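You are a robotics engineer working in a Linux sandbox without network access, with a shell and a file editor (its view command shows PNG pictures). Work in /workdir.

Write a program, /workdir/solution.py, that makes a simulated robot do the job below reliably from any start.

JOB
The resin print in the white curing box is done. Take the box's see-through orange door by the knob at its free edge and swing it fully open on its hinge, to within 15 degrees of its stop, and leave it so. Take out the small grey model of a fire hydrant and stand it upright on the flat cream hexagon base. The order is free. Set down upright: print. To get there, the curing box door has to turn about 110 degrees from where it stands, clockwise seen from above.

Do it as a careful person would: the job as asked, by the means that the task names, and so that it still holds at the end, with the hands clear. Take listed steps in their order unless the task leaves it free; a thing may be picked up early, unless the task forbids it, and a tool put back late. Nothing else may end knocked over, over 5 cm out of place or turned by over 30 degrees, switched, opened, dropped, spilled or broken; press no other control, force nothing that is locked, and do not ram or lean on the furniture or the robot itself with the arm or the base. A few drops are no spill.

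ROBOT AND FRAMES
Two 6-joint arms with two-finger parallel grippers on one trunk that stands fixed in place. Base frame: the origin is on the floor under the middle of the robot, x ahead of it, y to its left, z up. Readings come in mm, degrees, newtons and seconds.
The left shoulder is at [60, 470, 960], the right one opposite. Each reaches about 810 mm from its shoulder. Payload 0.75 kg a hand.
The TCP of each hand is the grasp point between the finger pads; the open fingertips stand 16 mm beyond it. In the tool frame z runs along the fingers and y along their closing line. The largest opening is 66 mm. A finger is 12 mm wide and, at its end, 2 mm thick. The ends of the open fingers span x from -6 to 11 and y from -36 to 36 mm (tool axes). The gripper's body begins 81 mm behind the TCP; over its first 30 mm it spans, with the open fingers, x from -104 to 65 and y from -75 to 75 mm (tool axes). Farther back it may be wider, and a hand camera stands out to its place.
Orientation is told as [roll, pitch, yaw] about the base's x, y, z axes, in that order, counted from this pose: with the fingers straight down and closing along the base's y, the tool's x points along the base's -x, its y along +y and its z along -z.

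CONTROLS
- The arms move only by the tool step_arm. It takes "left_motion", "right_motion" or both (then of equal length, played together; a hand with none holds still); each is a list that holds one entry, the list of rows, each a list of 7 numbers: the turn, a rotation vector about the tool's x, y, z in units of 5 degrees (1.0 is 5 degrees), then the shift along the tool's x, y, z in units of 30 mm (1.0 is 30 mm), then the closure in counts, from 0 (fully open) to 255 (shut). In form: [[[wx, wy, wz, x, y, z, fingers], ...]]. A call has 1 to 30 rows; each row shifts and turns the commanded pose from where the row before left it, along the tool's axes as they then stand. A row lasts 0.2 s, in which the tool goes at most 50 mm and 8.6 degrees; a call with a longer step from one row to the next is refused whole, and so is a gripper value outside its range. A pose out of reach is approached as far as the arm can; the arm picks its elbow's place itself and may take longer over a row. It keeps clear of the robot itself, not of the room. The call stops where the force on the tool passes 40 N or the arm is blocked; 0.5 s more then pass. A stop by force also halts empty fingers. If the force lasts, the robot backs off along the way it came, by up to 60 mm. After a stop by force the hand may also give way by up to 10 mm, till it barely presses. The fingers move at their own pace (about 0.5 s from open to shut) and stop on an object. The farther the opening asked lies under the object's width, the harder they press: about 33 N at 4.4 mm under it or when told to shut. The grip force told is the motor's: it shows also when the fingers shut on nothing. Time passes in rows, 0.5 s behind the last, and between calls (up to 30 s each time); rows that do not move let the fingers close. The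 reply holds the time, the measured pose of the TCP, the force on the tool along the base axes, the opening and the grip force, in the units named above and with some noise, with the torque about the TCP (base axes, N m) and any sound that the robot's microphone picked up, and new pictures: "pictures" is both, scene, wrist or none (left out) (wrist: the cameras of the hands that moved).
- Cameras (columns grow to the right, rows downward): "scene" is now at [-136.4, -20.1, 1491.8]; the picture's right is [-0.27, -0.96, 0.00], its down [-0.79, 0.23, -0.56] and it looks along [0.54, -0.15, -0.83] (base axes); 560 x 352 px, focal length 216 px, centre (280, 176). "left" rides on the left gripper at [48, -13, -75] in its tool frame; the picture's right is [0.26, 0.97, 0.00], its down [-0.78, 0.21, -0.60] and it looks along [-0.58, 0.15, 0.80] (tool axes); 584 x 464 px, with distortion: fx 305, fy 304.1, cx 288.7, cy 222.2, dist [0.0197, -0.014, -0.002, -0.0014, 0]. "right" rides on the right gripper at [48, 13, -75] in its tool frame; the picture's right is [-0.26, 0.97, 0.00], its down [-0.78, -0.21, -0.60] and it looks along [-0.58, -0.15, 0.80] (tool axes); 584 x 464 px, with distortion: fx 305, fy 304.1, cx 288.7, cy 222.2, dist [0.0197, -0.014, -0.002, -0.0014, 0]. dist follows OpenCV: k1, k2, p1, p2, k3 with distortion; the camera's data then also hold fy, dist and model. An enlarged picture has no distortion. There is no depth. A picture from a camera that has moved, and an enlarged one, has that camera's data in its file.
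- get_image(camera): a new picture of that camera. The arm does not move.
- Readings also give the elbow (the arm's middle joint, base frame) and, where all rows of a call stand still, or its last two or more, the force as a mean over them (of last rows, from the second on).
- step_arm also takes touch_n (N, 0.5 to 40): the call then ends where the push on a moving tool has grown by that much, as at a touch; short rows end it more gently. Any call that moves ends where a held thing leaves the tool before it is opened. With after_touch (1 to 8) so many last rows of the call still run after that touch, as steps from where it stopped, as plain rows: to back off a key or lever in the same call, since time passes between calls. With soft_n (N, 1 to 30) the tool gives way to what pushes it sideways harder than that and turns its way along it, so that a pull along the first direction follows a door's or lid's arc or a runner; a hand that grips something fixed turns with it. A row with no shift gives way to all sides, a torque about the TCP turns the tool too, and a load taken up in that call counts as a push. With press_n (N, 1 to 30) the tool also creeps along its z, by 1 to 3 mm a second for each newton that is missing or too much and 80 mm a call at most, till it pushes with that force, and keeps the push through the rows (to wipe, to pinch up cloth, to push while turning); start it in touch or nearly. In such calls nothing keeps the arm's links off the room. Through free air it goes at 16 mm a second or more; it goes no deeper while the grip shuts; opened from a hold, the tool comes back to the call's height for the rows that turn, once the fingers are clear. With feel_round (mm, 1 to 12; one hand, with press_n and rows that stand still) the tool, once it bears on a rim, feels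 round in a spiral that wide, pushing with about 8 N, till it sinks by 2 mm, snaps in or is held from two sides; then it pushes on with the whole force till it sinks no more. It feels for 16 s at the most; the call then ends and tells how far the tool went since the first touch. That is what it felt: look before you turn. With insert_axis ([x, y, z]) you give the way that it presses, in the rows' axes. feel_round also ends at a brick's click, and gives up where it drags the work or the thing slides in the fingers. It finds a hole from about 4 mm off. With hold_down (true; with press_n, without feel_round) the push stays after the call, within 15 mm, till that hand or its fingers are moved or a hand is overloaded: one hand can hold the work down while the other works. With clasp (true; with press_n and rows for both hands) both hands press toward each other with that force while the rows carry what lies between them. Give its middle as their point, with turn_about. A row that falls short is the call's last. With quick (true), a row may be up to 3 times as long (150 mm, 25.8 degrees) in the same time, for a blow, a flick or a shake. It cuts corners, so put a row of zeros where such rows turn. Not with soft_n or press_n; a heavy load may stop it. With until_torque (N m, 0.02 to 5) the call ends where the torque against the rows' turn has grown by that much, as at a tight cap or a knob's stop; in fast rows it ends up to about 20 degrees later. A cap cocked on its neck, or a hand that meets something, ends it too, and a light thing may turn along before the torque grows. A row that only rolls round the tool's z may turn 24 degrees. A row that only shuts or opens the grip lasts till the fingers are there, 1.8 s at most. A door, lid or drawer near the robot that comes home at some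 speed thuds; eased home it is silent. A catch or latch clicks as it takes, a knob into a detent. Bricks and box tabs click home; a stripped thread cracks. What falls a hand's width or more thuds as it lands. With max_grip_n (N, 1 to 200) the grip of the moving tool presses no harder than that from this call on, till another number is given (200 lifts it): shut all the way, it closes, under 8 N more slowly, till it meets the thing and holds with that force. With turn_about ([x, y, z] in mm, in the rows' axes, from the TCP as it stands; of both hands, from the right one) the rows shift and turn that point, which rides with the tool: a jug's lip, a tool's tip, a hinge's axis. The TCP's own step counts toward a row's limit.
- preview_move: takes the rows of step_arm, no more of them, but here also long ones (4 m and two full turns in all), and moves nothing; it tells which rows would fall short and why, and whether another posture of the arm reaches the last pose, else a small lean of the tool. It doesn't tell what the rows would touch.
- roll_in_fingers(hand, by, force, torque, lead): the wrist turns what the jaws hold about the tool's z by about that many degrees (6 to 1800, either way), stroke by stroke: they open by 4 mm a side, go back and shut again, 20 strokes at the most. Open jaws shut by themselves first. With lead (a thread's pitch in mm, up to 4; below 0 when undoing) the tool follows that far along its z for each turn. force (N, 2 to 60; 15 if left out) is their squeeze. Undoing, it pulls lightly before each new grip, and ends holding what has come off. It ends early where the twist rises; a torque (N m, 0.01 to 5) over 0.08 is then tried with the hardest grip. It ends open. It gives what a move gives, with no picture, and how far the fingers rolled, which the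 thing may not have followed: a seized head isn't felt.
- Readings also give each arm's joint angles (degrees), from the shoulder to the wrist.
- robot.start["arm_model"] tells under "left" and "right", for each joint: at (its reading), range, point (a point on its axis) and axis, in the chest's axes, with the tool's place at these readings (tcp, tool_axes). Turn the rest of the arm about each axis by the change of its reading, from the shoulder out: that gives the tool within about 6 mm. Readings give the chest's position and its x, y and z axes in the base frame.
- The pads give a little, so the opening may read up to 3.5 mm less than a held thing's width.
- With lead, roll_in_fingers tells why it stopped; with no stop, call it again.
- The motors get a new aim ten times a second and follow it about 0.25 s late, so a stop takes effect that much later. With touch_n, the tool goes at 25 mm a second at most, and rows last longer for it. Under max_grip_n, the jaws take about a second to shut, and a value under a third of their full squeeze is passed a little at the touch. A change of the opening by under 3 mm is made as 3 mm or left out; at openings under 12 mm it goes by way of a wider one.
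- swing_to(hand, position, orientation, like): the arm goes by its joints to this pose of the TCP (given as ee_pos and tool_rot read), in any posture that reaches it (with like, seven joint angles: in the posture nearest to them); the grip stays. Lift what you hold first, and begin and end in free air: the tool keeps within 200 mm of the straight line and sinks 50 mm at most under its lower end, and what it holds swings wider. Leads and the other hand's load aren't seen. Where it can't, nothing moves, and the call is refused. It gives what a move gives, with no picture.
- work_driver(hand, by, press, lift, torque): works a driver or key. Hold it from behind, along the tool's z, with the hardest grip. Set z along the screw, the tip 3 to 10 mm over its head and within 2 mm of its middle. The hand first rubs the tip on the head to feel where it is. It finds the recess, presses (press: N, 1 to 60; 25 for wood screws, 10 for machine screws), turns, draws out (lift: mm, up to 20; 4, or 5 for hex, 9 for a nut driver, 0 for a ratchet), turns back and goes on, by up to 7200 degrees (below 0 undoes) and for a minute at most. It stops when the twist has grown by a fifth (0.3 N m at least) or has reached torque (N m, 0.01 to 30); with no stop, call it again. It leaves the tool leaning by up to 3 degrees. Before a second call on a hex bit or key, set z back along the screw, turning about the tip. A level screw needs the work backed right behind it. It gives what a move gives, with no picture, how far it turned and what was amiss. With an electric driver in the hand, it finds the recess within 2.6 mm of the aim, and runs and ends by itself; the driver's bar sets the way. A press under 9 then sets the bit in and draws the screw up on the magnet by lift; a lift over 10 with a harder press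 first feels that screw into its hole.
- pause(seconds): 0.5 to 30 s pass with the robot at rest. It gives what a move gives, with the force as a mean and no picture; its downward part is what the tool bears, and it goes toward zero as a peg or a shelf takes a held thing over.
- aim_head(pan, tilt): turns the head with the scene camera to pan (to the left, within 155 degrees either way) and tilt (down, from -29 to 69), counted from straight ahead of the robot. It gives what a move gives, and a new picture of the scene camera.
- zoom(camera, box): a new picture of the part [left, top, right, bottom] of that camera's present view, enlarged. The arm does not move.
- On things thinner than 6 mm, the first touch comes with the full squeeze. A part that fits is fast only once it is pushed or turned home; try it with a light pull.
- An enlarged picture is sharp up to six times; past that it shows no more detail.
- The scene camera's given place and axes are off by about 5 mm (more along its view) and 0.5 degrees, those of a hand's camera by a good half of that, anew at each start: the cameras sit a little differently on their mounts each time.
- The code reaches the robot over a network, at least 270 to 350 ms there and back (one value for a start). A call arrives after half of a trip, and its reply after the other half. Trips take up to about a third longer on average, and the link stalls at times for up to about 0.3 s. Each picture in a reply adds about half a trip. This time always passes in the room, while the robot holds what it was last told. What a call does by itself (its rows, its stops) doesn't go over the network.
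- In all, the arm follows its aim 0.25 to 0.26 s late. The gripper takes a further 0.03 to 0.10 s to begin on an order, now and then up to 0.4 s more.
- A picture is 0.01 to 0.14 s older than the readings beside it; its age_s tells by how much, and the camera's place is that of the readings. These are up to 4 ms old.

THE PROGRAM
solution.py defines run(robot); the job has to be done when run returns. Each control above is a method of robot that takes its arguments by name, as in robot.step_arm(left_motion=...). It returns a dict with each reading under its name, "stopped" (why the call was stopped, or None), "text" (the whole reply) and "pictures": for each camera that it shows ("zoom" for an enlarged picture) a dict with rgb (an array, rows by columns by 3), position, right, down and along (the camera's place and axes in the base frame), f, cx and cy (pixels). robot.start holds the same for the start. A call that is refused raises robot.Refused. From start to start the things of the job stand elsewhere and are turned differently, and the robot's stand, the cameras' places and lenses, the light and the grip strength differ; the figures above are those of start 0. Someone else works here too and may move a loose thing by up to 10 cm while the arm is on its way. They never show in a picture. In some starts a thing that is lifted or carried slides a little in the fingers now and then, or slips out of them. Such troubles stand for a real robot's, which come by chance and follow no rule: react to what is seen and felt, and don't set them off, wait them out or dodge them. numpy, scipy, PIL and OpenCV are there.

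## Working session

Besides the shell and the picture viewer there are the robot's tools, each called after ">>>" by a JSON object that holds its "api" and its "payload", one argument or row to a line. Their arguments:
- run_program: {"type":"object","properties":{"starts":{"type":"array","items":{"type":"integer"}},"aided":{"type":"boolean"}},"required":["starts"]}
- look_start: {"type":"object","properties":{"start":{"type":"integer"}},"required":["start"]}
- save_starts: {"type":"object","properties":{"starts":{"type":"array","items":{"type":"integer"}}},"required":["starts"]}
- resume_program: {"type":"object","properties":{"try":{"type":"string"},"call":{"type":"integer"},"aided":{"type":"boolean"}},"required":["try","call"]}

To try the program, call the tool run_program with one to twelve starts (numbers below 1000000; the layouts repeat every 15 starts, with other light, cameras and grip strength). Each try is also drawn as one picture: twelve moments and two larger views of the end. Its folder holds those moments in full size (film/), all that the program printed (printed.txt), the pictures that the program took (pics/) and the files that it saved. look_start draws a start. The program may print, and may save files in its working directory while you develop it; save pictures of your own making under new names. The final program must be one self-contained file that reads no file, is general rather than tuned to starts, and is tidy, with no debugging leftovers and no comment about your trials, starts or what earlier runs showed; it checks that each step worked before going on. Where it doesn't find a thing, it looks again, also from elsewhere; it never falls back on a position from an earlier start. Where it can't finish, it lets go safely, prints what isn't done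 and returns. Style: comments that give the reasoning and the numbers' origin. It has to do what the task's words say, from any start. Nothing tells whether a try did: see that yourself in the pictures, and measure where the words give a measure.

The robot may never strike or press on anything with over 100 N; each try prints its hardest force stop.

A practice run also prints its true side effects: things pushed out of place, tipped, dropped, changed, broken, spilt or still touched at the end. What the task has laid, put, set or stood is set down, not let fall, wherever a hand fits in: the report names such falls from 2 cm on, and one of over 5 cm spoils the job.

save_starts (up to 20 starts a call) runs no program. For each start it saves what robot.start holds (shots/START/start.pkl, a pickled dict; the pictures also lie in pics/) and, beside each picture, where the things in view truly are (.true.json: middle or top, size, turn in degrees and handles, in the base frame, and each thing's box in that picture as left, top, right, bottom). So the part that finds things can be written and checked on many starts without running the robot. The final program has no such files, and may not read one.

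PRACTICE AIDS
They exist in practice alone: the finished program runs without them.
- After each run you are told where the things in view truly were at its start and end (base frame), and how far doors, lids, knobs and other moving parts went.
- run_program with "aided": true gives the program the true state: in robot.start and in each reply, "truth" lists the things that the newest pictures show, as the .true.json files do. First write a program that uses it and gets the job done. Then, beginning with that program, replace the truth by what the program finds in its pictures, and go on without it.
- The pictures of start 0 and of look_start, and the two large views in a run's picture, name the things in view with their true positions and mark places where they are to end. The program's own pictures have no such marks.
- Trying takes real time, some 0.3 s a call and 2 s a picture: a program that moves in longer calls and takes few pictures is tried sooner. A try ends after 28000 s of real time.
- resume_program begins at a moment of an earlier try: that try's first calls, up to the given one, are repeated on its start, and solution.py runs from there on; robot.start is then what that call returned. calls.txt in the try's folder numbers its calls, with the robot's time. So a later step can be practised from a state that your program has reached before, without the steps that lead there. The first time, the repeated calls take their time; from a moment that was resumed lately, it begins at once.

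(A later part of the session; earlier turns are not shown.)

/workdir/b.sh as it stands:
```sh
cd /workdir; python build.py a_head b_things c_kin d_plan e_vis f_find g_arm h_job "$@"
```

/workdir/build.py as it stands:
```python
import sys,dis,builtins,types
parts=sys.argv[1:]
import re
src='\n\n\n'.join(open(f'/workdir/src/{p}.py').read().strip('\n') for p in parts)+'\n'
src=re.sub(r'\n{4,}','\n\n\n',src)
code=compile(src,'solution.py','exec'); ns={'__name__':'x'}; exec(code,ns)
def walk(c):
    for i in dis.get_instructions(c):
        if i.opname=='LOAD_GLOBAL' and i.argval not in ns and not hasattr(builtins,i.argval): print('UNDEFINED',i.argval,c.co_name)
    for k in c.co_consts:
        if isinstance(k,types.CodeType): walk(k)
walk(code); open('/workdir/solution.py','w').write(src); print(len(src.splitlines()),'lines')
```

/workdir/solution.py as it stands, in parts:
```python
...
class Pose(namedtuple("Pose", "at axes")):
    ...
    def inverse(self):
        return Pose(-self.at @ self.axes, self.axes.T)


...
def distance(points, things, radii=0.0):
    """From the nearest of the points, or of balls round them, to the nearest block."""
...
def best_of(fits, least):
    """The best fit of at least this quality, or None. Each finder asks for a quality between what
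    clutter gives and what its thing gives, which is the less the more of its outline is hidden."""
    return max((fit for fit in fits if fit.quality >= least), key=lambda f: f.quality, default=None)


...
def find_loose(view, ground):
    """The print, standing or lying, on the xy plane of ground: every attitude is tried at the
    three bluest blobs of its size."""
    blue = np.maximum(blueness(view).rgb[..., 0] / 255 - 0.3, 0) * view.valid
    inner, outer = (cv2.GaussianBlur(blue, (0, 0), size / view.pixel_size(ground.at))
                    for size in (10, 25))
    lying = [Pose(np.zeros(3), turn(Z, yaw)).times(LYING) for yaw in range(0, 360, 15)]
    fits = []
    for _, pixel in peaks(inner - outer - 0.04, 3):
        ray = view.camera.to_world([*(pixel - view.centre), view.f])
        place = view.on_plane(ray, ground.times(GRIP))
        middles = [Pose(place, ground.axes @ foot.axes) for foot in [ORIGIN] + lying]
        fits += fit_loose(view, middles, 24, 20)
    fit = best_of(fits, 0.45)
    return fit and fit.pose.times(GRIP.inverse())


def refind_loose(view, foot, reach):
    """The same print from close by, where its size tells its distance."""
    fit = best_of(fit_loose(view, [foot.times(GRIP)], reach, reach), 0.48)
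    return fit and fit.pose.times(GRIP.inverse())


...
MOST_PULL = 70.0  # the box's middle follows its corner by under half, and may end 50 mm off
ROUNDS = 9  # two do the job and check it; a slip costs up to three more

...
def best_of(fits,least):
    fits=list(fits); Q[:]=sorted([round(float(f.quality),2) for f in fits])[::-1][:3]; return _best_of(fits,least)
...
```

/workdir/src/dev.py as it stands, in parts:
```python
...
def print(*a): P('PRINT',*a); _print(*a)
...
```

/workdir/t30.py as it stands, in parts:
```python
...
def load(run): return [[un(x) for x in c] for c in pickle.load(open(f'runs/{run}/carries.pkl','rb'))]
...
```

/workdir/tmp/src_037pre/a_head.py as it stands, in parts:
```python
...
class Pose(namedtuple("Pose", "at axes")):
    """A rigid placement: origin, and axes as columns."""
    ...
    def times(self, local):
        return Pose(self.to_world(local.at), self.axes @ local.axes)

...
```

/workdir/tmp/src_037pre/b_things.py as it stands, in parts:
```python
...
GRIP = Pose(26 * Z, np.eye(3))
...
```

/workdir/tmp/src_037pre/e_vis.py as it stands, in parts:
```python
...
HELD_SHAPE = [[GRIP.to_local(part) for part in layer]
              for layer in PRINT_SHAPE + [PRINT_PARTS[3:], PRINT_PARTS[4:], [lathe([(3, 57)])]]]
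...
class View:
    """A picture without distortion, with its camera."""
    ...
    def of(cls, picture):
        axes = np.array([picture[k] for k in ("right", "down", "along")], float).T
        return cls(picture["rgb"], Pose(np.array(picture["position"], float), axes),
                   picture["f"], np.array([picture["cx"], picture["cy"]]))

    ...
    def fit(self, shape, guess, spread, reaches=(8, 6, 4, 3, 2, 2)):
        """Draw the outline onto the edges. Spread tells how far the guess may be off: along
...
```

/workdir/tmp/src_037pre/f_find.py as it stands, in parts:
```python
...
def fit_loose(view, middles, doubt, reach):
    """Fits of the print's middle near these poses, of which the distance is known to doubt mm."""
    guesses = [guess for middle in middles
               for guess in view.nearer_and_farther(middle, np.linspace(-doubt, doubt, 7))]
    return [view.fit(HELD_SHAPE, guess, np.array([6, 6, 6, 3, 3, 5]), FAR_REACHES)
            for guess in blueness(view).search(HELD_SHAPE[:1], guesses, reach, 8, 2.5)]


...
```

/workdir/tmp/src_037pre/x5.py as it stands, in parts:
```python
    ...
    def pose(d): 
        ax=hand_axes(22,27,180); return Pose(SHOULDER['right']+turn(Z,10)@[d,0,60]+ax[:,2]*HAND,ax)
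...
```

View /workdir/tmp/m.png

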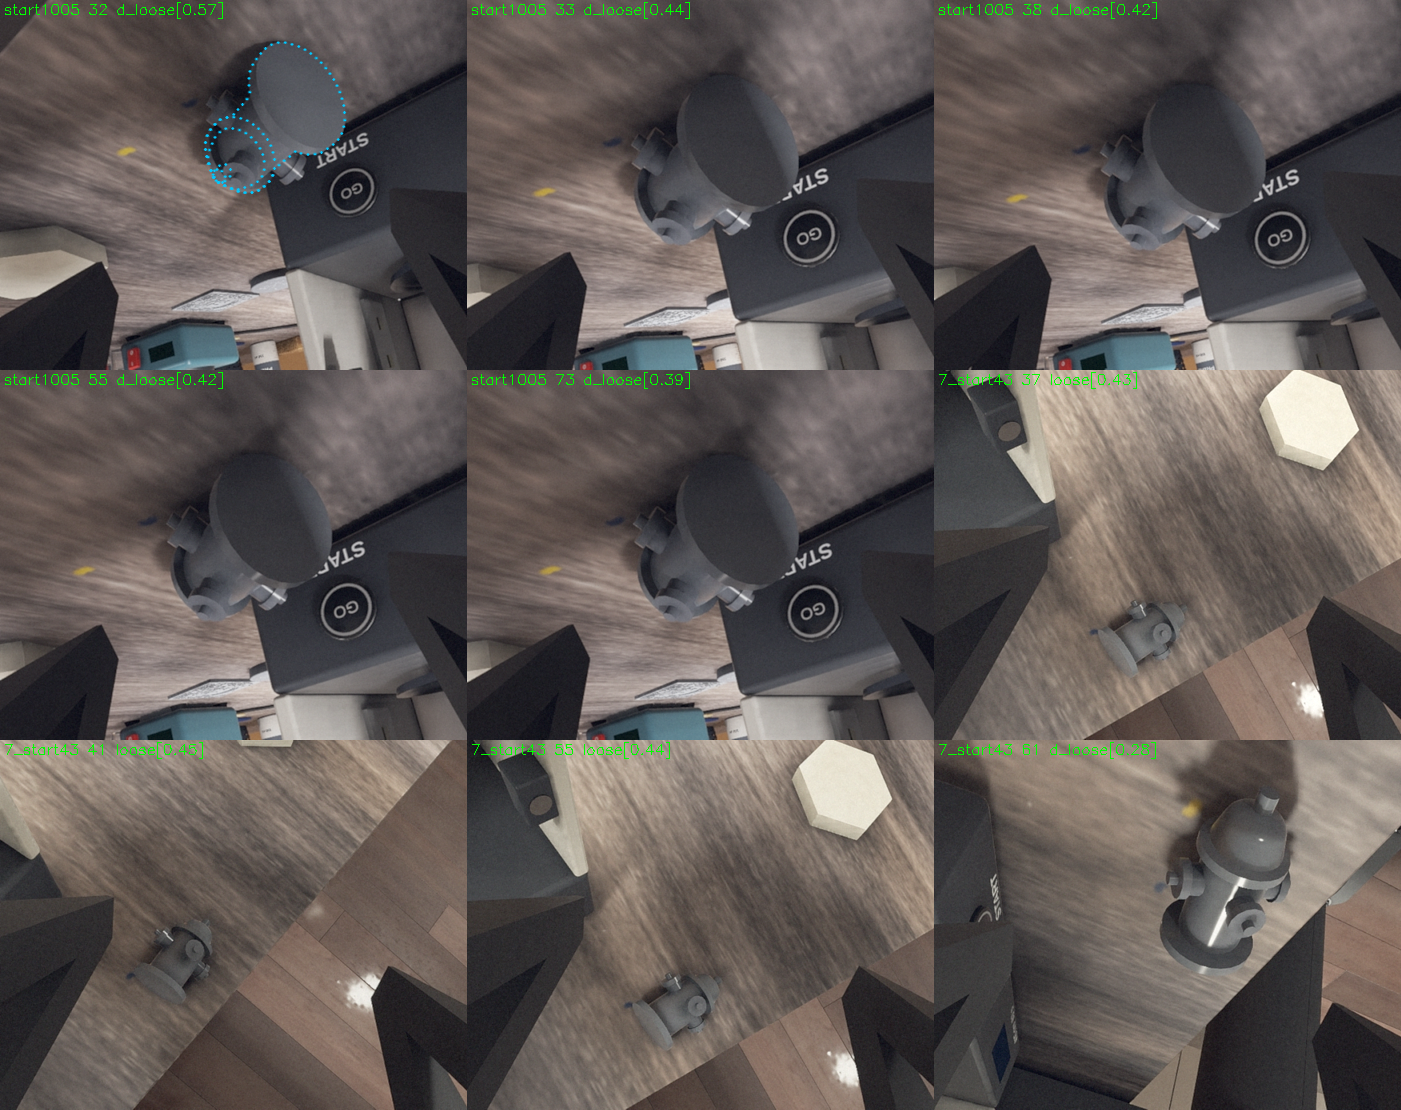

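```bash
cd /workdir && cat lib.py | head -40; cat > t37.py <<'E'
from lib import *
import glob,sys
for run in sys.argv[1:]:
    L=load(run)
    for i,e in enumerate(L):
        for name,a,r,q in e['calls']:
            if name=='refind_loose':
                v=View.of(e['pic']); foot=Pose(*a[0][1:]); reach=a[1]
                out=[]
                for rc in (reach, reach+12):
                    fits=fit_loose(v,[foot.times(GRIP)],reach,rc)
                    b=max(fits,key=lambda f:f.quality)
                    o=v.fit(HELD_SHAPE[:1],b.pose,np.full(6,0.5),(2,2))
                    out.append(f"{b.quality:.2f} outer {o.quality:.2f} d {np.round(b.pose.at-foot.times(GRIP).at)}")
                print(run[-9:],i,reach,' | '.join(out),flush=True)
E
(python t37.py 037_start1005 037_start103 037_start47 > /tmp/a.txt &  python t37.py 037_start43 037_start148 > /tmp/b.txt; wait); cat /tmp/a.txt /tmp/b.txt
```

```text
import sys,pickle,glob,time
from showlog import load,label
from mont import mont
import os
for f in ['a_head.py','b_things.py','c_kin.py','d_plan.py','e_vis.py','f_find.py']:
    if os.path.exists('/workdir/src/'+f): exec(compile(open('/workdir/src/'+f).read(),f,'exec'))
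np.set_printoptions(precision=1,suppress=True,linewidth=200)
def canvas(v,s=1,gamma=1):
    im=cv2.resize(v.rgb[:,:,::-1].copy(),None,fx=s,fy=s,interpolation=cv2.INTER_CUBIC)
    return (255*(im/255.)**gamma).astype(np.uint8)
def dots(im,v,P,s=1,col=(0,255,0),r=3):
    for u in np.atleast_2d(v.project(P)):
        if abs(u).max()<5000: cv2.circle(im,(int(round(u[0]*s*4-2)),int(round(u[1]*s*4-2))),r,col,-1,cv2.LINE_AA,2)
    return im
def show(im,v,shape,pose,s=1,col=(0,255,0),sp=5): return dots(im,v,pose.to_world(v.outline(shape,pose,sp/s)[0]),s,col)
def wire(im,v,pose,b,s=1,col=(0,255,0)):
    C=cuboid(*b)
    for i in range(8):
        for j in range(i):
            if bin(i^j).count('1')==1 and length(C[i]-C[j])>0: dots(im,v,pose.to_world(np.linspace(C[i],C[j],int(length(C[i]-C[j])/2)+2)),s,col,2)
def tbox(e):
    o=e['truth']['curing box']; return Pose(np.array([*o['centre'][:2],760.]),turn(Z,o['yaw']))
def hit(v,pose,u,axis,val):
    o=pose.to_local(v.camera.at); d=pose.axes.T@v.camera.axes@np.r_[(np.array(u)-v.centre)/v.f,1]
    return o+d*(val-o[axis])/d[axis]
_best_of=best_of; Q=[]
def best_of(fits,least):
    fits=list(fits); Q[:]=sorted([round(float(f.quality),2) for f in fits])[::-1]; return _best_of(fits,least)
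def err(p,t): return 'NONE' if p is None else f"{p.at-t.at} {turn_of(p.axes@t.axes.T)}"
def tbase(e):
    o=e['truth']['bare hexagon base']; return Pose(np.array([*o['centre'][:2],760.]),turn(Z,o['yaw']))
LAYOUTS={0:(544,49,45),1:(580,14,45),2:(570,0,0),4:(509,84,45),6:(570,-100,0),7:(615,49,45),10:(544,120,45),11:(620,-50,0)}
def lbox(k): x,y,a=LAYOUTS[k]; return Pose(np.array([x,y,760.]),turn(Z,a))
start1005 31 20 0.57 outer 0.68 d [-0. -0. -1.] | 0.57 outer 0.68 d [-0. -0. -1.]
start1005 32 25 0.57 outer 0.77 d [-7.  9. -2.] | 0.57 outer 0.77 d [-7.  9. -2.]
start1005 33 12 0.44 outer 0.59 d [ 0. -0. -0.] | 0.44 outer 0.59 d [ 0. -0. -0.]
start1005 36 20 0.60 outer 0.72 d [-0. -0.  0.] | 0.60 outer 0.72 d [-0. -0.  0.]
start1005 37 25 0.57 outer 0.75 d [-14.  21.   5.] | 0.57 outer 0.75 d [-14.  21.   5.]
start1005 38 12 0.42 outer 0.64 d [2. 0. 1.] | 0.42 outer 0.64 d [2. 0. 1.]
start1005 51 20 0.37 outer 0.51 d [-0.  2.  6.] | 0.35 outer 0.48 d [ 5. -5. -9.]
start1005 53 20 0.61 outer 0.72 d [ 0.  0. -0.] | 0.61 outer 0.72 d [ 0.  0. -0.]
start1005 54 25 0.55 outer 0.71 d [-14.  21.   5.] | 0.47 outer 0.59 d [-11.  23.   3.]
start1005 55 12 0.42 outer 0.64 d [2. 0. 1.] | 0.42 outer 0.64 d [2. 0. 1.]
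start1005 58 20 0.38 outer 0.43 d [-3. -2.  3.] | 0.38 outer 0.43 d [-3. -2.  3.]
start1005 69 20 0.36 outer 0.56 d [-1. -0.  3.] | 0.33 outer 0.41 d [-1.  2.  8.]
start1005 71 20 0.62 outer 0.74 d [ 0.  0. -0.] | 0.62 outer 0.74 d [ 0.  0. -0.]
start1005 72 25 0.57 outer 0.73 d [-14.  21.   5.] | 0.57 outer 0.73 d [-14.  21.   5.]
start1005 73 12 0.39 outer 0.58 d [2. 0. 1.] | 0.39 outer 0.58 d [2. 0. 1.]
start1005 87 20 0.62 outer 0.74 d [ 0.  0. -0.] | 0.62 outer 0.74 d [ 0.  0. -0.]
start1005 88 25 0.55 outer 0.74 d [-2. 18. 10.] | 0.55 outer 0.74 d [-2. 18. 10.]
start1005 89 12 0.55 outer 0.73 d [ 0. -0. -1.] | 0.55 outer 0.73 d [ 0. -0. -1.]
start1005 90 10 0.52 outer 0.78 d [-2. -0. -1.] | 0.52 outer 0.78 d [-2. -0. -1.]
start1005 91 10 0.52 outer 0.79 d [-0. -0. -0.] | 0.52 outer 0.79 d [-0. -0. -0.]
start1005 102 20 0.64 outer 0.70 d [ 0.  0. -2.] | 0.64 outer 0.70 d [ 0.  0. -2.]
start1005 103 25 0.68 outer 0.69 d [-1.  3.  8.] | 0.68 outer 0.69 d [-1.  3.  8.]
start1005 104 12 0.61 outer 0.63 d [-1.  1.  1.] | 0.61 outer 0.63 d [-1.  1.  1.]
start1005 105 10 0.63 outer 0.64 d [-2.  1. -1.] | 0.63 outer 0.64 d [-2.  1. -1.]
start1005 106 10 0.67 outer 0.68 d [-1.  1.  0.] | 0.67 outer 0.68 d [-1.  1.  0.]
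start1005 117 20 0.74 outer 0.71 d [-0.  0. -0.] | 0.74 outer 0.71 d [-0.  0. -0.]
start1005 118 25 0.65 outer 0.59 d [-14.  23.   9.] | 0.73 outer 0.75 d [-16.  21.  11.]
start1005 119 12 0.67 outer 0.67 d [ 3. -1.  1.] | 0.67 outer 0.67 d [ 3. -1.  1.]
start1005 120 10 0.65 outer 0.73 d [-1. -1. -0.] | 0.65 outer 0.73 d [-1. -1. -0.]
start1005 121 10 0.62 outer 0.59 d [-0. -0. -0.] | 0.62 outer 0.59 d [-0. -0. -0.]
_start103 39 20 0.68 outer 0.76 d [-2.  2. -5.] | 0.68 outer 0.76 d [-2.  2. -5.]
_start103 40 25 0.50 outer 0.58 d [ 8. -8. -0.] | 0.50 outer 0.58 d [ 8. -8. -0.]
_start103 41 12 0.66 outer 0.77 d [4. 1. 4.] | 0.66 outer 0.77 d [4. 1. 4.]
_start103 42 10 0.67 outer 0.73 d [2. 1. 2.] | 0.67 outer 0.73 d [2. 1. 2.]
_start103 43 10 0.64 outer 0.65 d [ 1.  1. -1.] | 0.64 outer 0.65 d [ 1.  1. -1.]
_start103 58 20 0.81 outer 0.82 d [-0. -0. -0.] | 0.81 outer 0.82 d [-0. -0. -0.]
_start103 59 25 0.72 outer 0.76 d [11. -5.  5.] | 0.72 outer 0.76 d [11. -5.  5.]
_start103 60 12 0.70 outer 0.76 d [ 2.  2. -0.] | 0.70 outer 0.76 d [ 2.  2. -0.]
_start103 61 10 0.70 outer 0.73 d [2. 1. 1.] | 0.70 outer 0.73 d [2. 1. 1.]
_start103 62 10 0.70 outer 0.71 d [ 1.  1. -0.] | 0.70 outer 0.71 d [ 1.  1. -0.]
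_start103 77 20 0.69 outer 0.76 d [-1. -3.  9.] | 0.69 outer 0.76 d [-1. -3.  9.]
_start103 78 25 0.70 outer 0.67 d [10.  5. -2.] | 0.70 outer 0.67 d [10.  5. -2.]
_start103 79 12 0.67 outer 0.63 d [2. 0. 3.] | 0.67 outer 0.63 d [2. 0. 3.]
_start103 80 10 0.72 outer 0.75 d [ 1. -0.  2.] | 0.72 outer 0.75 d [ 1. -0.  2.]
_start103 81 10 0.68 outer 0.78 d [ 0. -1.  1.] | 0.68 outer 0.78 d [ 0. -1.  1.]
7_start47 34 20 0.61 outer 0.75 d [ 2.  1. -2.] | 0.61 outer 0.75 d [ 2.  1. -2.]
7_start47 35 25 0.65 outer 0.74 d [-0. -7. -2.] | 0.65 outer 0.74 d [-0. -7. -2.]
7_start47 36 12 0.59 outer 0.71 d [-1.  0.  0.] | 0.59 outer 0.71 d [-1.  0.  0.]
7_start47 37 10 0.63 outer 0.78 d [-0. -0. -0.] | 0.63 outer 0.78 d [-0. -0. -0.]
7_start47 38 10 0.62 outer 0.76 d [-0. -0.  0.] | 0.62 outer 0.76 d [-0. -0.  0.]
7_start47 49 20 0.66 outer 0.74 d [ 0.  0. -0.] | 0.66 outer 0.74 d [ 0.  0. -0.]
7_start47 50 25 0.66 outer 0.72 d [  2. -10.  -5.] | 0.66 outer 0.72 d [  2. -10.  -5.]
7_start47 51 12 0.70 outer 0.69 d [-0.  1.  0.] | 0.70 outer 0.69 d [-0.  1.  0.]
7_start47 52 10 0.68 outer 0.75 d [-0.  0.  0.] | 0.68 outer 0.75 d [-0.  0.  0.]
7_start47 53 10 0.68 outer 0.76 d [0. 0. 0.] | 0.68 outer 0.76 d [0. 0. 0.]
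7_start43 39 20 0.35 outer 0.40 d [ 1.  2. -2.] | 0.35 outer 0.40 d [ 1.  2. -2.]
7_start43 57 20 0.34 outer 0.45 d [-9. -6.  7.] | 0.30 outer 0.38 d [ 0.  1. -2.]
7_start43 60 20 0.62 outer 0.72 d [-0. -0. -2.] | 0.62 outer 0.72 d [-0. -0. -2.]
7_start43 61 25 0.28 outer 0.38 d [ 20. -13.   8.] | 0.28 outer 0.38 d [ 20. -13.   8.]
7_start43 76 20 0.59 outer 0.70 d [-0. -0.  2.] | 0.59 outer 0.70 d [-0. -0.  2.]
7_start43 77 25 0.52 outer 0.48 d [ 22. -10.   6.] | 0.52 outer 0.48 d [ 22. -10.   6.]
7_start43 78 12 0.63 outer 0.63 d [2. 3. 2.] | 0.63 outer 0.63 d [2. 3. 2.]
7_start43 79 10 0.61 outer 0.62 d [1. 1. 0.] | 0.61 outer 0.62 d [1. 1. 0.]
7_start43 80 10 0.65 outer 0.62 d [ 0.  1. -1.] | 0.65 outer 0.62 d [ 0.  1. -1.]
_start148 38 20 0.61 outer 0.70 d [-1. -1.  2.] | 0.61 outer 0.70 d [-1. -1.  2.]
_start148 39 25 0.75 outer 0.76 d [21. -8. 10.] | 0.75 outer 0.76 d [21. -8. 10.]
_start148 40 12 0.70 outer 0.69 d [ 0.  2. -1.] | 0.70 outer 0.69 d [ 0.  2. -1.]
_start148 41 10 0.71 outer 0.69 d [ 1.  2. -0.] | 0.71 outer 0.69 d [ 1.  2. -0.]
_start148 42 10 0.69 outer 0.62 d [-0.  1. -1.] | 0.69 outer 0.62 d [-0.  1. -1.]
```

```bash
cd /workdir && cp -r src tmp/src_037 && cat > /tmp/e.py <<'E'
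import sys; sys.path.insert(0,'/workdir'); from ed import *
sub('f_find','''    three bluest blobs of its size."""''','''    three bluest blobs of its size. Clutter may pass, so a closer look has to bear it out."""''')
sub('f_find','''    fit = best_of(fits, 0.45)
    return fit and fit.pose.times(GRIP.inverse())''','''    fit = best_of(fits, 0.38)
    return fit and fit.pose.times(GRIP.inverse())''')
sub('f_find','''    """The same print from close by, where its size tells its distance."""
    fit = best_of(fit_loose(view, [foot.times(GRIP)], reach, reach), 0.48)''','''    """The same print from close by, where its size tells its distance. Within a short reach there
    is no clutter, and a poorer fit will do: seen from its foot, it hides its own head."""
    fit = best_of(fit_loose(view, [foot.times(GRIP)], reach, reach), 0.48 if reach > 15 else 0.38)''')
sub('h_job','ROUNDS = 9  # two do the job and check it; a slip costs up to three more','ROUNDS = 12  # two do the job and check it; each slip may cost three or four more')
E
python /tmp/e.py && sh b.sh dev x9 && python -c "import ast;ast.parse(open('solution.py').read())"
```

```text
1725 lines
```

>>> {"api": "run_program", "payload": {
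  "starts": [43,1005,37,14],
  "aided": true
}}

```text
start 43: the program ran to its end; ended at 317 s after 142 calls; force stops 0; side effects: none; picture: runs/038_start43/film.png
truly, at the start (base frame, mm): curing box door middle [304.0, 316.0, 906.0], turned to 0.0 degrees (shut 0.0, open 110.0); bare hexagon base middle [628.0, 337.0, 767.0], turned 20.0 degrees; curing box middle [301.0, 420.0, 877.0], turned 89.0 degrees; unpainted plaque middle [570.0, 515.0, 762.0], turned 6.0 degrees
truly, at the end (base frame, mm): curing box door middle [190.0, 196.0, 906.0], turned to 104.6 degrees (shut 0.0, open 110.0); hydrant print middle [620.0, 326.0, 802.0], turned 88.0 degrees; bare hexagon base middle [628.0, 337.0, 767.0], turned 20.0 degrees; curing box middle [295.0, 411.0, 877.0], turned 96.0 degrees; curing plate middle [294.0, 412.0, 821.0], turned to 0.5 degrees (shut 0.0, open 360.0); turntable platter middle [505.0, 780.0, 801.0], turned to -0.0 degrees (shut 0.0, open 360.0)
truly, parts that move: curing box door turns from 0 (shut) to 110 (open) degrees: 0 at the start, 0 to 104.8 on the way, 104.6 at the end; start key slides from 0 (shut) to 2 (open) mm: -0 at the start, -0 to -0 on the way, -0 at the end; shaker switch turns from -9 (shut) to 9 (open) degrees: -9 at the start, -9 to -9 on the way, -9 at the end; shaker cup slides from 0 (shut) to 4 (open) mm: -0 at the start, -0 to -0 on the way, -0 at the end; turntable switch turns from -9 (shut) to 9 (open) degrees: -9 at the start, -9 to -9 on the way, -9 at the end; turntable platter turns from 0 (shut) to 360 (open) degrees: -0 at the start, -0 to -0 on the way, -0 at the end; curing plate turns from 0 (shut) to 360 (open) degrees: -0.1 at the start, -0.1 to 0.5 on the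 way, 0.5 at the end
Trouble: the print has slipped out.
The door is open.
The print stands on the base.

start 1005: the program ran to its end; ended at 318 s after 126 calls; force stops 0; side effects: none; picture: runs/038_start1005/film.png
truly, at the start (base frame, mm): curing box door middle [473.0, -27.0, 906.0], turned to 0.0 degrees (shut 0.0, open 110.0); bare hexagon base middle [618.0, -214.0, 767.0], turned -30.0 degrees; curing box middle [544.0, 49.0, 877.0], turned 45.0 degrees; start key middle [516.0, -64.0, 793.0], slid to -0.0 (shut 0.0, open 2.0)
truly, at the end (base frame, mm): curing box door middle [313.0, -7.0, 906.0], turned to 105.1 degrees (shut 0.0, open 110.0); hydrant print middle [623.0, -218.0, 802.0], turned 107.0 degrees; bare hexagon base middle [618.0, -214.0, 767.0], turned -30.0 degrees
truly, parts that move: curing box door turns from 0 (shut) to 110 (open) degrees: 0 at the start, 0 to 105.1 on the way, 105.1 at the end; start key slides from 0 (shut) to 2 (open) mm: -0 at the start, -0 to -0 on the way, -0 at the end; shaker switch turns from -9 (shut) to 9 (open) degrees: -9 at the start, -9 to -9 on the way, -9 at the end; shaker cup slides from 0 (shut) to 4 (open) mm: -0 at the start, -0 to -0 on the way, -0 at the end; turntable switch turns from -9 (shut) to 9 (open) degrees: -9 at the start, -9 to -9 on the way, -9 at the end; curing plate turns from 0 (shut) to 360 (open) degrees: -0.1 at the start, -0.2 to 1.2 on the way, -0.2 at the end
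Trouble: the print has slipped out.
The door is open.
The print stands on the base.

start 37: the program ran to its end; ended at 1427 s after 419 calls; force stops 0; side effects: none; picture: runs/038_start37/film.png
truly, at the start (base frame, mm): curing box door middle [544.0, -27.0, 906.0], turned to 0.0 degrees (shut 0.0, open 110.0); bare hexagon base middle [702.0, -229.0, 767.0], turned -72.0 degrees; curing box middle [615.0, 49.0, 877.0], turned 45.0 degrees; start key middle [587.0, -64.0, 793.0], slid to -0.0 (shut 0.0, open 2.0)
truly, at the end (base frame, mm): curing box door middle [379.0, -1.0, 906.0], turned to 106.3 degrees (shut 0.0, open 110.0); hydrant print middle [704.0, -232.0, 802.0], turned 175.0 degrees; bare hexagon base middle [702.0, -229.0, 767.0], turned -72.0 degrees
truly, parts that move: curing box door turns from 0 (shut) to 110 (open) degrees: 0 at the start, 0 to 106.3 on the way, 106.3 at the end; start key slides from 0 (shut) to 2 (open) mm: -0 at the start, -0 to -0 on the way, -0 at the end; shaker switch turns from -9 (shut) to 9 (open) degrees: -9 at the start, -9 to -9 on the way, -9 at the end; shaker cup slides from 0 (shut) to 4 (open) mm: -0 at the start, -0 to -0 on the way, -0 at the end; turntable switch turns from -9 (shut) to 9 (open) degrees: -9 at the start, -9 to -9 on the way, -9 at the end; curing plate turns from 0 (shut) to 360 (open) degrees: 0.1 at the start, 0.1 to 0.3 on the way, 0.3 at the end
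Trouble: the print has slipped out.
Trouble: the print is not to be seen.
Trouble: the print is not to be seen.
Trouble: the print is not to be seen.
Trouble: the print is not to be seen.
Trouble: the print is not to be seen.
The door is open.
The print stands on the base.

start 14: the program ran to its end; ended at 717 s after 247 calls; force stops 2, the hardest at 40 N; side effects: none; picture: runs/038_start14/film.png
truly, at the start (base frame, mm): curing box door middle [473.0, -27.0, 906.0], turned to 0.0 degrees (shut 0.0, open 110.0); bare hexagon base middle [693.0, -337.0, 767.0], turned -106.0 degrees; curing box middle [544.0, 49.0, 877.0], turned 45.0 degrees; start key middle [516.0, -64.0, 793.0], slid to -0.0 (shut 0.0, open 2.0)
truly, at the end (base frame, mm): curing box door middle [313.0, -4.0, 906.0], turned to 106.6 degrees (shut 0.0, open 110.0); hydrant print middle [697.0, -335.0, 802.0], turned -20.0 degrees; bare hexagon base middle [693.0, -337.0, 767.0], turned -106.0 degrees
truly, parts that move: curing box door turns from 0 (shut) to 110 (open) degrees: 0 at the start, 0 to 106.6 on the way, 106.6 at the end; start key slides from 0 (shut) to 2 (open) mm: -0 at the start, -0 to -0 on the way, -0 at the end; shaker switch turns from -9 (shut) to 9 (open) degrees: -9 at the start, -9 to -9 on the way, -9 at the end; shaker cup slides from 0 (shut) to 4 (open) mm: -0 at the start, -0 to -0 on the way, -0 at the end; turntable switch turns from -9 (shut) to 9 (open) degrees: -9 at the start, -9 to -9 on the way, -9 at the end; curing plate turns from 0 (shut) to 360 (open) degrees: -0 at the start, -0.3 to 0.8 on the way, 0.7 at the end
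Trouble: the print has slipped out.
Trouble: the right arm stopped in row 3 (right hand): the force on the tool passed its limit at 40 N (the readings are from after the stop); the commanded pose is now the measured one.
Trouble: the right arm stopped in row 4 (right hand): the force on the tool passed its limit at 40 N (the readings are from after the stop); the commanded pose is now the measured one.
The door is open.
The print stands on the base.
```

```bash
cd /workdir && grep -E "loose|PRINT|plan_pick|plan_aside|TRUE hydr" runs/038_start37/dev.txt | cut -c1-190 | head -90; echo; grep -nE "loose|PRINT|plan_pick|plan_aside|STOPPED" runs/038_start14/dev.txt | cut -c1-190
```

```text
   TRUE hydrant prin [577.0, 16.0, 851.0] [-49.5   2.8  91. ] tilt 0 yaw 45.0
   TRUE hydrant prin [578.0, 17.0, 857.0] [-48.1   2.8  97. ] tilt 0 yaw 45.0
   TRUE hydrant prin [512.0, -52.0, 866.0] [-143.5    0.7  106. ] tilt 1 yaw 43.0
   PRINT forced drop
   TRUE hydrant prin [538.0, -83.0, 778.0] [-147.1  -39.6   18. ] tilt 95 yaw 49.0
PRINT Trouble: the print has slipped out.
[31] find_loose [0.65, 0.64, 0.64] [511.3 -56.4 773.6] moved [ 32.7 -10.8  17.1] [ -6.   88.2 -73.5] centre [534.2 -71.8 778.5] axis [ 81.7 -55.   17.3]
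[32] refind_loose [0.61, 0.61, 0.6] [511.6 -56.  773.2] moved [ 0.3  0.4 -0.5] [ 0.3 -0.3 -0.2] centre [534.4 -71.5 778. ] axis [ 81.4 -55.4  17.3]
plan_pick [529.2 -72.1 784.6] head 26 tilt 60 camtop False foot towards 146 stands False q [ 45.  33.  86. -17.  34.  31.] 1.1
[33] refind_loose [0.51, 0.46, 0.45] [510.  -67.5 774.8] moved [ -1.6 -11.5   1.6] [4.7 6.4 3.9] centre [534.1 -81.7 775.8] axis [ 86.2 -50.6   3.6]
[34] refind_loose [0.58, 0.58, 0.56] [503.5 -67.  777.4] moved [-6.5  0.4  2.6] [0.8 2.4 0.8] centre [527.9 -80.9 777.2] axis [ 86.9 -49.5  -0.8]
[35] refind_loose [0.62, 0.61, 0.6] [502.9 -64.8 777.6] moved [-0.7  2.2  0.2] [ 0.6 -0.3  0.1] centre [527.2 -78.6 777.3] axis [ 87.  -49.3  -0.8]
[36] refind_loose [0.57, 0.56, 0.56] [503.5 -63.8 777.6] moved [0.6 1.  0.1] [-1.7  1.   0.3] centre [527.9 -77.5 777.4] axis [ 87.3 -48.8  -0.9]
   TRUE hydrant prin [543.0, -83.0, 778.0] [-143.5  -43.1   18. ] tilt 94 yaw 33.0
   TRUE hydrant prin [543.0, -83.0, 814.0] [-143.5  -43.1   54. ] tilt 94 yaw 33.0
plan_aside [ 517.5 -114.9  782.1] head -35 tilt 60 camtop False foot towards 91 q [ 48.  53.  57. -32.  69.  93.] 0.4
   TRUE hydrant prin [524.0, -133.0, 804.0] [-192.3  -65.1   44. ] tilt 93 yaw -25.0
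   TRUE hydrant prin [522.0, -134.0, 779.0] [-194.5  -64.3   19. ] tilt 93 yaw -25.0
   TRUE hydrant prin [526.0, -131.0, 778.0] [-189.5  -65.1   18. ] tilt 94 yaw -25.0
   TRUE hydrant prin [527.0, -131.0, 777.0] [-188.8  -65.8   17. ] tilt 95 yaw -26.0
[46] find_loose [0.34, 0.33, 0.33] None
[47] find_loose [0.68, 0.42, 0.4] [ 543.5 -111.2  789.1] moved [-38.3  22.9  31. ] [  66.3   94.7 -117.7] centre [ 534.9 -137.8  789.9] axis [-30.9 -95.1   2.9]
[48] refind_loose [0.78, 0.77, 0.77] [ 543.6 -111.1  788.9] moved [ 0.1  0.  -0.2] [-0.2 -1.2  0.2] centre [ 535.  -137.8  789.6] axis [-30.6 -95.2   2.6]
plan_pick [ 533.9 -141.3  795.2] head 72 tilt 45 camtop False foot towards 72 stands False q [  18.   30.  100.   64.   40. -102.] 0.4
[49] refind_loose [0.45, 0.4, 0.34] None
[50] find_loose [0.37, 0.36, 0.34] None
[51] find_loose [0.38, 0.38, 0.34] [436.5  63.  727. ] moved [ -8.8 144.1 -27.2] [-4.5 -3.8 -1.1] centre [432.6  67.6 754.3] axis [-13.8  16.4  97.7]
[52] refind_loose [0.25, 0.24, 0.24] None
[53] find_loose [0.66, 0.65, 0.65] [ 540.5 -106.7  786.7] moved [-5.6 62.3 28.6] [  66.1   95.8 -117.1] centre [ 532.  -133.4  787.1] axis [-30.4 -95.3   1.6]
[54] refind_loose [0.71, 0.71, 0.7] [ 540.3 -107.3  786.9] moved [-0.1 -0.6  0.3] [-0.3 -0.2 -0. ] centre [ 531.8 -133.9  787.5] axis [-30.4 -95.2   2.1]
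plan_pick [ 530.7 -137.4  793.1] head 72 tilt 45 camtop False foot towards 72 stands False q [  19.   30.  100.   64.   39. -102.] 0.4
[55] refind_loose [0.46, 0.4, 0.36] None
[56] find_loose [0.34, 0.34, 0.33] None
PRINT Trouble: the print is not to be seen.
[64] find_loose [0.37, 0.37, 0.37] None
[65] find_loose [0.45, 0.44, 0.39] [ 539.7 -111.4  796.3] moved [-39.7  23.5  37.5] [  60.7   97.9 -110.2] centre [ 534.8 -138.9  796.7] axis [-17.4 -98.5   1.4]
[66] refind_loose [0.36, 0.36, 0.34] None
[67] find_loose [0.42, 0.4, 0.37] [797.1 -86.8 799.4] moved [116.8 136.   36.8] [  1.5  92.3 -79.9] centre [ 817.2 -105.8  803.3] axis [ 71.9 -68.1  13.8]
[68] refind_loose [0.27, 0.24, 0.24] None
[69] find_loose [0.25, 0.24, 0.23] None
[70] find_loose [0.68, 0.68, 0.67] [ 541.  -106.9  787.1] moved [-2.7 63.  28.3] [  69.3   95.3 -114.7] centre [ 532.4 -133.5  787.6] axis [-30.7 -95.2   1.8]
[71] refind_loose [0.72, 0.72, 0.72] [ 540.9 -107.   787.4] moved [-0.  -0.1  0.3] [-0.  -0.2  0.2] centre [ 532.4 -133.6  787.9] axis [-30.3 -95.3   1.7]
plan_pick [ 531.3 -137.1  793.5] head 72 tilt 45 camtop False foot towards 72 stands False q [  19.   30.  100.   64.   39. -102.] 0.4
[72] refind_loose [0.37, 0.37, 0.36] None
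[73] find_loose [0.35, 0.32, 0.32] None
PRINT Trouble: the print is not to be seen.
[81] find_loose [0.42, 0.39, 0.39] [430.9 102.7 763.5] moved [-49.4 149.9   8.8] [-82.2  43.4   7.6] centre [438.6 129.6 761.6] axis [27.6 95.9 -6.7]
[82] refind_loose [0.17, 0.17, 0.17] None
[83] find_loose [0.7, 0.32, 0.31] [ 543.4 -111.7  789.1] moved [-37.8  23.4  30.6] [  67.6   95.1 -117.1] centre [ 534.6 -138.2  789.9] axis [-31.4 -94.9   3. ]
[84] refind_loose [0.74, 0.74, 0.74] [ 543.3 -111.6  788.4] moved [-0.1  0.1 -0.6] [ 0.  -0.8  0.5] centre [ 534.7 -138.2  789.1] axis [-30.5 -95.2   2.5]
plan_pick [ 533.6 -141.7  794.7] head 72 tilt 45 camtop False foot towards 72 stands False q [  18.   30.  100.   64.   40. -102.] 0.4
[85] refind_loose [0.44, 0.41, 0.31] None
[86] find_loose [0.4, 0.39, 0.37] [ 618.9 -125.4  758.7] moved [-63.2  97.5  -3.6] [-106.9   -9.    62.3] centre [ 596.3 -109.6  753.9] axis [-80.8  56.4 -17. ]
[87] refind_loose [0.26, 0.25, 0.25] None
[88] find_loose [0.29, 0.24, 0.23] None
[89] find_loose [0.63, 0.62, 0.62] [ 540.5 -106.9  786.2] moved [-4.9 63.  27.8] [  67.6   95.8 -115.8] centre [ 532.  -133.6  786.7] axis [-30.3 -95.3   1.6]
[90] refind_loose [0.76, 0.76, 0.76] [ 539.9 -107.   786.8] moved [-0.6 -0.1  0.6] [-0.   0.4 -0. ] centre [ 531.4 -133.7  787.3] axis [-30.3 -95.3   1.9]
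plan_pick [ 530.3 -137.2  792.9] head 72 tilt 45 camtop False foot towards 72 stands False q [  19.   30.  100.   64.   39. -102.] 0.4
[91] refind_loose [0.44, 0.38, 0.37] None
[92] find_loose [0.24, 0.23, 0.22] None
PRINT Trouble: the print is not to be seen.
[100] find_loose [0.36, 0.33, 0.33] None
[101] find_loose [0.73, 0.44, 0.38] [ 543.6 -112.4  788.6] moved [-38.3  26.1  22.4] [  62.6   97.7 -119.4] centre [ 534.9 -139.1  789.5] axis [-30.9 -95.    3.2]
[102] refind_loose [0.76, 0.75, 0.75] [ 543.7 -112.5  788.2] moved [ 0.1 -0.  -0.4] [ 0.2 -0.6  0.1] centre [ 535.1 -139.1  788.9] axis [-30.8 -95.1   2.5]
plan_pick [ 533.9 -142.6  794.5] head 72 tilt 45 camtop False foot towards 72 stands False q [  18.   30.  100.   64.   40. -102.] 0.4
[103] refind_loose [0.4, 0.39, 0.31] None
[104] find_loose [0.39, 0.39, 0.37] [ 674.1 -312.1  806.3] moved [ -8.6 -85.9  36.2] [-65.   51.1  -8.2] centre [ 691.3 -290.2  809.3] axis [61.3 78.3 10.6]
[105] refind_loose [0.26, 0.25, 0.25] None
[106] find_loose [0.32, 0.31, 0.28] None
[107] find_loose [0.67, 0.67, 0.67] [ 541.  -109.3  787.1] moved [-5.1 64.1 20.9] [  63.9   96.9 -118.5] centre [ 532.2 -135.9  787.9] axis [-31.5 -94.9   2.8]
[108] refind_loose [0.71, 0.71, 0.7] [ 541.  -109.2  786.8] moved [ 0.1  0.1 -0.3] [-0.1 -1.8  0.6] centre [ 532.5 -135.8  787.4] axis [-30.5 -95.2   2. ]
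plan_pick [ 531.4 -139.3  793. ] head 72 tilt 45 camtop False foot towards 72 stands False q [  18.   30.  100.   64.   39. -102.] 0.4
[109] refind_loose [0.39, 0.38, 0.35] None
[110] find_loose [0.27, 0.24, 0.23] None
PRINT Trouble: the print is not to be seen.
[118] find_loose [0.35, 0.34, 0.33] None
[119] find_loose [0.36, 0.36, 0.35] None
[120] find_loose [0.34, 0.34, 0.31] None
[121] find_loose [0.27, 0.24, 0.23] None
[122] find_loose [0.66, 0.64, 0.46] [ 540.5 -108.2  787.4] moved [-4.  61.4 28. ] [  69.3   95.1 -114.9] centre [ 531.9 -134.8  788. ] axis [-31.  -95.1   2.4]
[123] refind_loose [0.72, 0.72, 0.71] [ 540.7 -108.   787. ] moved [ 0.2  0.2 -0.4] [ 0.  -0.6  0.3] centre [ 532.2 -134.7  787.5] axis [-30.4 -95.2   2. ]
plan_pick [ 531.1 -138.2  793.1] head 72 tilt 45 camtop False foot towards 72 stands False q [  18.   30.  100.   64.   39. -102.] 0.3
[124] refind_loose [0.38, 0.38, 0.37] None
[125] find_loose [0.31, 0.3, 0.3] None
PRINT Trouble: the print is not to be seen.
[133] find_loose [0.38, 0.34, 0.32] [ 475.8 -136.7  816. ] moved [ -5.4 -91.1  62.9] [-67.   53.1  -8.3] centre [ 492.7 -114.4  817.6] axis [60.5 79.4  5.8]
[134] refind_loose [0.33, 0.3, 0.29] None
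[135] find_loose [0.45, 0.41, 0.35] [ 543.8 -111.   788.2] moved [-38.2  22.3  31.2] [  70.1   96.1 -118.9] centre [ 533.6 -137.   788.5] axis [-36.5 -93.1   0.9]
[136] refind_loose [0.74, 0.74, 0.73] [ 543.3 -110.8  788.6] moved [-0.5  0.2  0.3] [-1.4 -1.1  3.5] centre [ 534.7 -137.4  789.3] axis [-30.7 -95.1   2.6]
plan_pick [ 533.5 -140.9  794.9] head 72 tilt 45 camtop False foot towards 72 stands False q [  18.   30.  100.   64.   40. -102.] 0.4

78:   PRINT forced drop
80:PRINT Trouble: the print has slipped out.
98:[30] find_loose [0.51, 0.46, 0.45] [443.9 -47.2 773.9] moved [-9.8 24.1  8.2] [-93.1  19.5  55.9] centre [433.1 -21.4 774.3] axis [-38.5  92.3   1.4]
99:[31] refind_loose [0.58, 0.58, 0.55] [443.8 -47.5 774.2] moved [-0.1 -0.2  0.4] [-1.2  3.2  0.2] centre [432.9 -21.7 774.7] axis [-38.7  92.2   1.7]
100:plan_pick [433.1 -25.5 782.4] head 73 tilt 75 camtop True foot towards -67 stands False q [ 47.  37.  72.   8.  57. 151.] 2.9
104:[32] refind_loose [0.65, 0.64, 0.62] [446.7 -40.  775. ] moved [2.9 7.4 0.7] [ 4.6 -1.4  0.8] centre [435.4 -14.5 777.3] axis [-40.1  91.2   8.1]
106:[33] refind_loose [0.71, 0.71, 0.7] [447.4 -43.  775.2] moved [ 0.7 -2.9  0.2] [-0.4 -1.3 -0.4] centre [436.3 -17.3 777. ] axis [-39.7  91.5   6.6]
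109:[34] refind_loose [0.76, 0.74, 0.73] [448.5 -44.9 775.5] moved [ 1.1 -1.9  0.3] [-2.3  3.7  0. ] centre [437.4 -19.2 777. ] axis [-39.4  91.8   5.4]
110:   STOPPED step_arm stopped in row 3 (right hand): the force on the tool passed its limit at 40 N (the readings are from after the stop); the commanded pose is now the measured one
112:PRINT Trouble: the right arm stopped in row 3 (right hand): the force on the tool passed its limit at 40 N (the readings are from after the stop); the commanded pose is now the measured 
135:[42] find_loose [0.57, 0.57, 0.56] [423.5 -50.2 772.7] moved [-31.3  20.7   7.5] [-80.   43.2  33.3] centre [427.7 -22.5 773.4] axis [15.2 98.8  2.6]
136:[43] refind_loose [0.58, 0.58, 0.58] [423.1 -50.6 773.9] moved [-0.3 -0.4  1.2] [-0.8 -1.   0. ] centre [427.3 -22.9 774.3] axis [15.1 98.8  1.4]
137:plan_pick [426.7 -27.  782. ] head 81 tilt 75 camtop True foot towards -99 stands False q [ 46.  37.  72.  10.  59. 140.] 1.0
141:[44] refind_loose [0.57, 0.57, 0.52] [426.8 -43.6 777.6] moved [3.6 7.  3.7] [2.5 0.3 0.4] centre [430.8 -16.  779.2] axis [14.4 98.8  5.7]
143:[45] refind_loose [0.66, 0.65, 0.65] [427.2 -45.5 775.5] moved [ 0.5 -1.9 -2.1] [ 0.7 -0.4 -0.1] centre [431.3 -17.9 777.5] axis [14.5 98.7  7.1]
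145:[46] refind_loose [0.7, 0.7, 0.7] [428.  -47.9 774.8] moved [ 0.7 -2.4 -0.7] [ 0.5 -1.8 -0.4] centre [432.1 -20.3 777.1] axis [14.9 98.5  8.3]
146:   STOPPED step_arm stopped in row 4 (right hand): the force on the tool passed its limit at 40 N (the readings are from after the stop); the commanded pose is now the measured one
148:PRINT Trouble: the right arm stopped in row 4 (right hand): the force on the tool passed its limit at 40 N (the readings are from after the stop); the commanded pose is now the measured 
167:[54] find_loose [0.64, 0.63, 0.63] [410.  -51.2 776.6] moved [-46.5  17.4  10.4] [-69.9  59.3  12.9] centre [425.5 -27.9 776.4] axis [55.2 83.4 -0.7]
168:[55] refind_loose [0.66, 0.66, 0.66] [410.2 -50.5 775. ] moved [ 0.2  0.7 -1.6] [-0.7 -1.2 -0.2] centre [425.8 -27.2 774.8] axis [55.5 83.2 -0.5]
169:plan_pick [423.  -32.5 781.8] head 66 tilt 60 camtop False foot towards -124 stands False q [ 45.  26.  99.  22.  29. -38.] 0.5
173:[56] refind_loose [0.56, 0.54, 0.54] [417.4 -45.9 781.5] moved [7.2 4.6 6.5] [ 2.7  1.1 -0.7] centre [433.2 -22.8 782.2] axis [56.5 82.5  2.2]
176:[57] refind_loose [0.54, 0.54, 0.53] [417.7 -46.8 780.3] moved [ 0.3 -0.9 -1.2] [ 0.8  0.8 -0.2] centre [433.6 -23.8 781.1] axis [56.7 82.3  2.7]
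178:[58] refind_loose [0.57, 0.56, 0.46] [417.9 -48.3 779.4] moved [ 0.2 -1.5 -0.9] [-0.3 -0.4  0.1] centre [433.7 -25.2 780.1] axis [56.6 82.4  2.6]
180:[59] refind_loose [0.56, 0.56, 0.56] [418.  -49.1 779. ] moved [ 0.1 -0.8 -0.4] [ 0.7  0.8 -0.1] centre [433.8 -26.  779.7] axis [56.7 82.3  2.7]
187:plan_aside [ 496.8 -137.3  790.9] head -39 tilt 59 camtop False foot towards 131 q [ 48.  47.  67. -34.  68. 100.] 0.5
222:[69] find_loose [0.45, 0.34, 0.33] [ 483.1 -118.8  767.9] moved [ 27.2 -49.7   1.8] [  6.  101.9 -65.3] centre [ 501.6 -139.8  766.2] axis [ 66.  -74.8  -6.2]
223:[70] refind_loose [0.57, 0.55, 0.55] [ 482.1 -119.   769.8] moved [-1.  -0.2  1.9] [0.6 0.4 0.5] centre [ 500.8 -139.8  767.7] axis [ 66.6 -74.2  -7.5]
224:plan_pick [ 501.5 -143.5  773.5] head 112 tilt 45 camtop False foot towards 132 stands False q [  15.   49.   67.   46.   77. -114.] 0.3
226:[71] refind_loose [0.7, 0.69, 0.52] [ 497.8 -109.5  789.9] moved [15.7  9.5 20.1] [-1.  -0.5 -1.1] centre [ 516.  -130.6  788.4] axis [ 65.2 -75.6  -5.6]
228:[72] refind_loose [0.68, 0.6, 0.57] [ 495.6 -110.   788.3] moved [-2.2 -0.5 -1.7] [-0.  -0.1  0.1] centre [ 513.9 -131.1  786.7] axis [ 65.3 -75.5  -5.4]
231:[73] refind_loose [0.71, 0.65, 0.64] [ 495.2 -111.7  786.8] moved [-0.4 -1.7 -1.4] [-1.1  1.4 -0. ] centre [ 513.4 -132.9  785.3] axis [ 65.2 -75.6  -5.6]
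233:[74] refind_loose [0.65, 0.64, 0.64] [ 495.2 -111.3  784.6] moved [ 0.   0.4 -2.3] [-1.3  0.5 -0.5] centre [ 513.3 -132.6  783.3] axis [ 64.5 -76.3  -4.4]
239:plan_aside [ 547.  -164.3  796.8] head 92 tilt 41 camtop True foot towards -88 q [17. 47. 74. 58. 59. 99.] 1.2
270:PRINT The door is open.
271:PRINT The print stands on the base.
```

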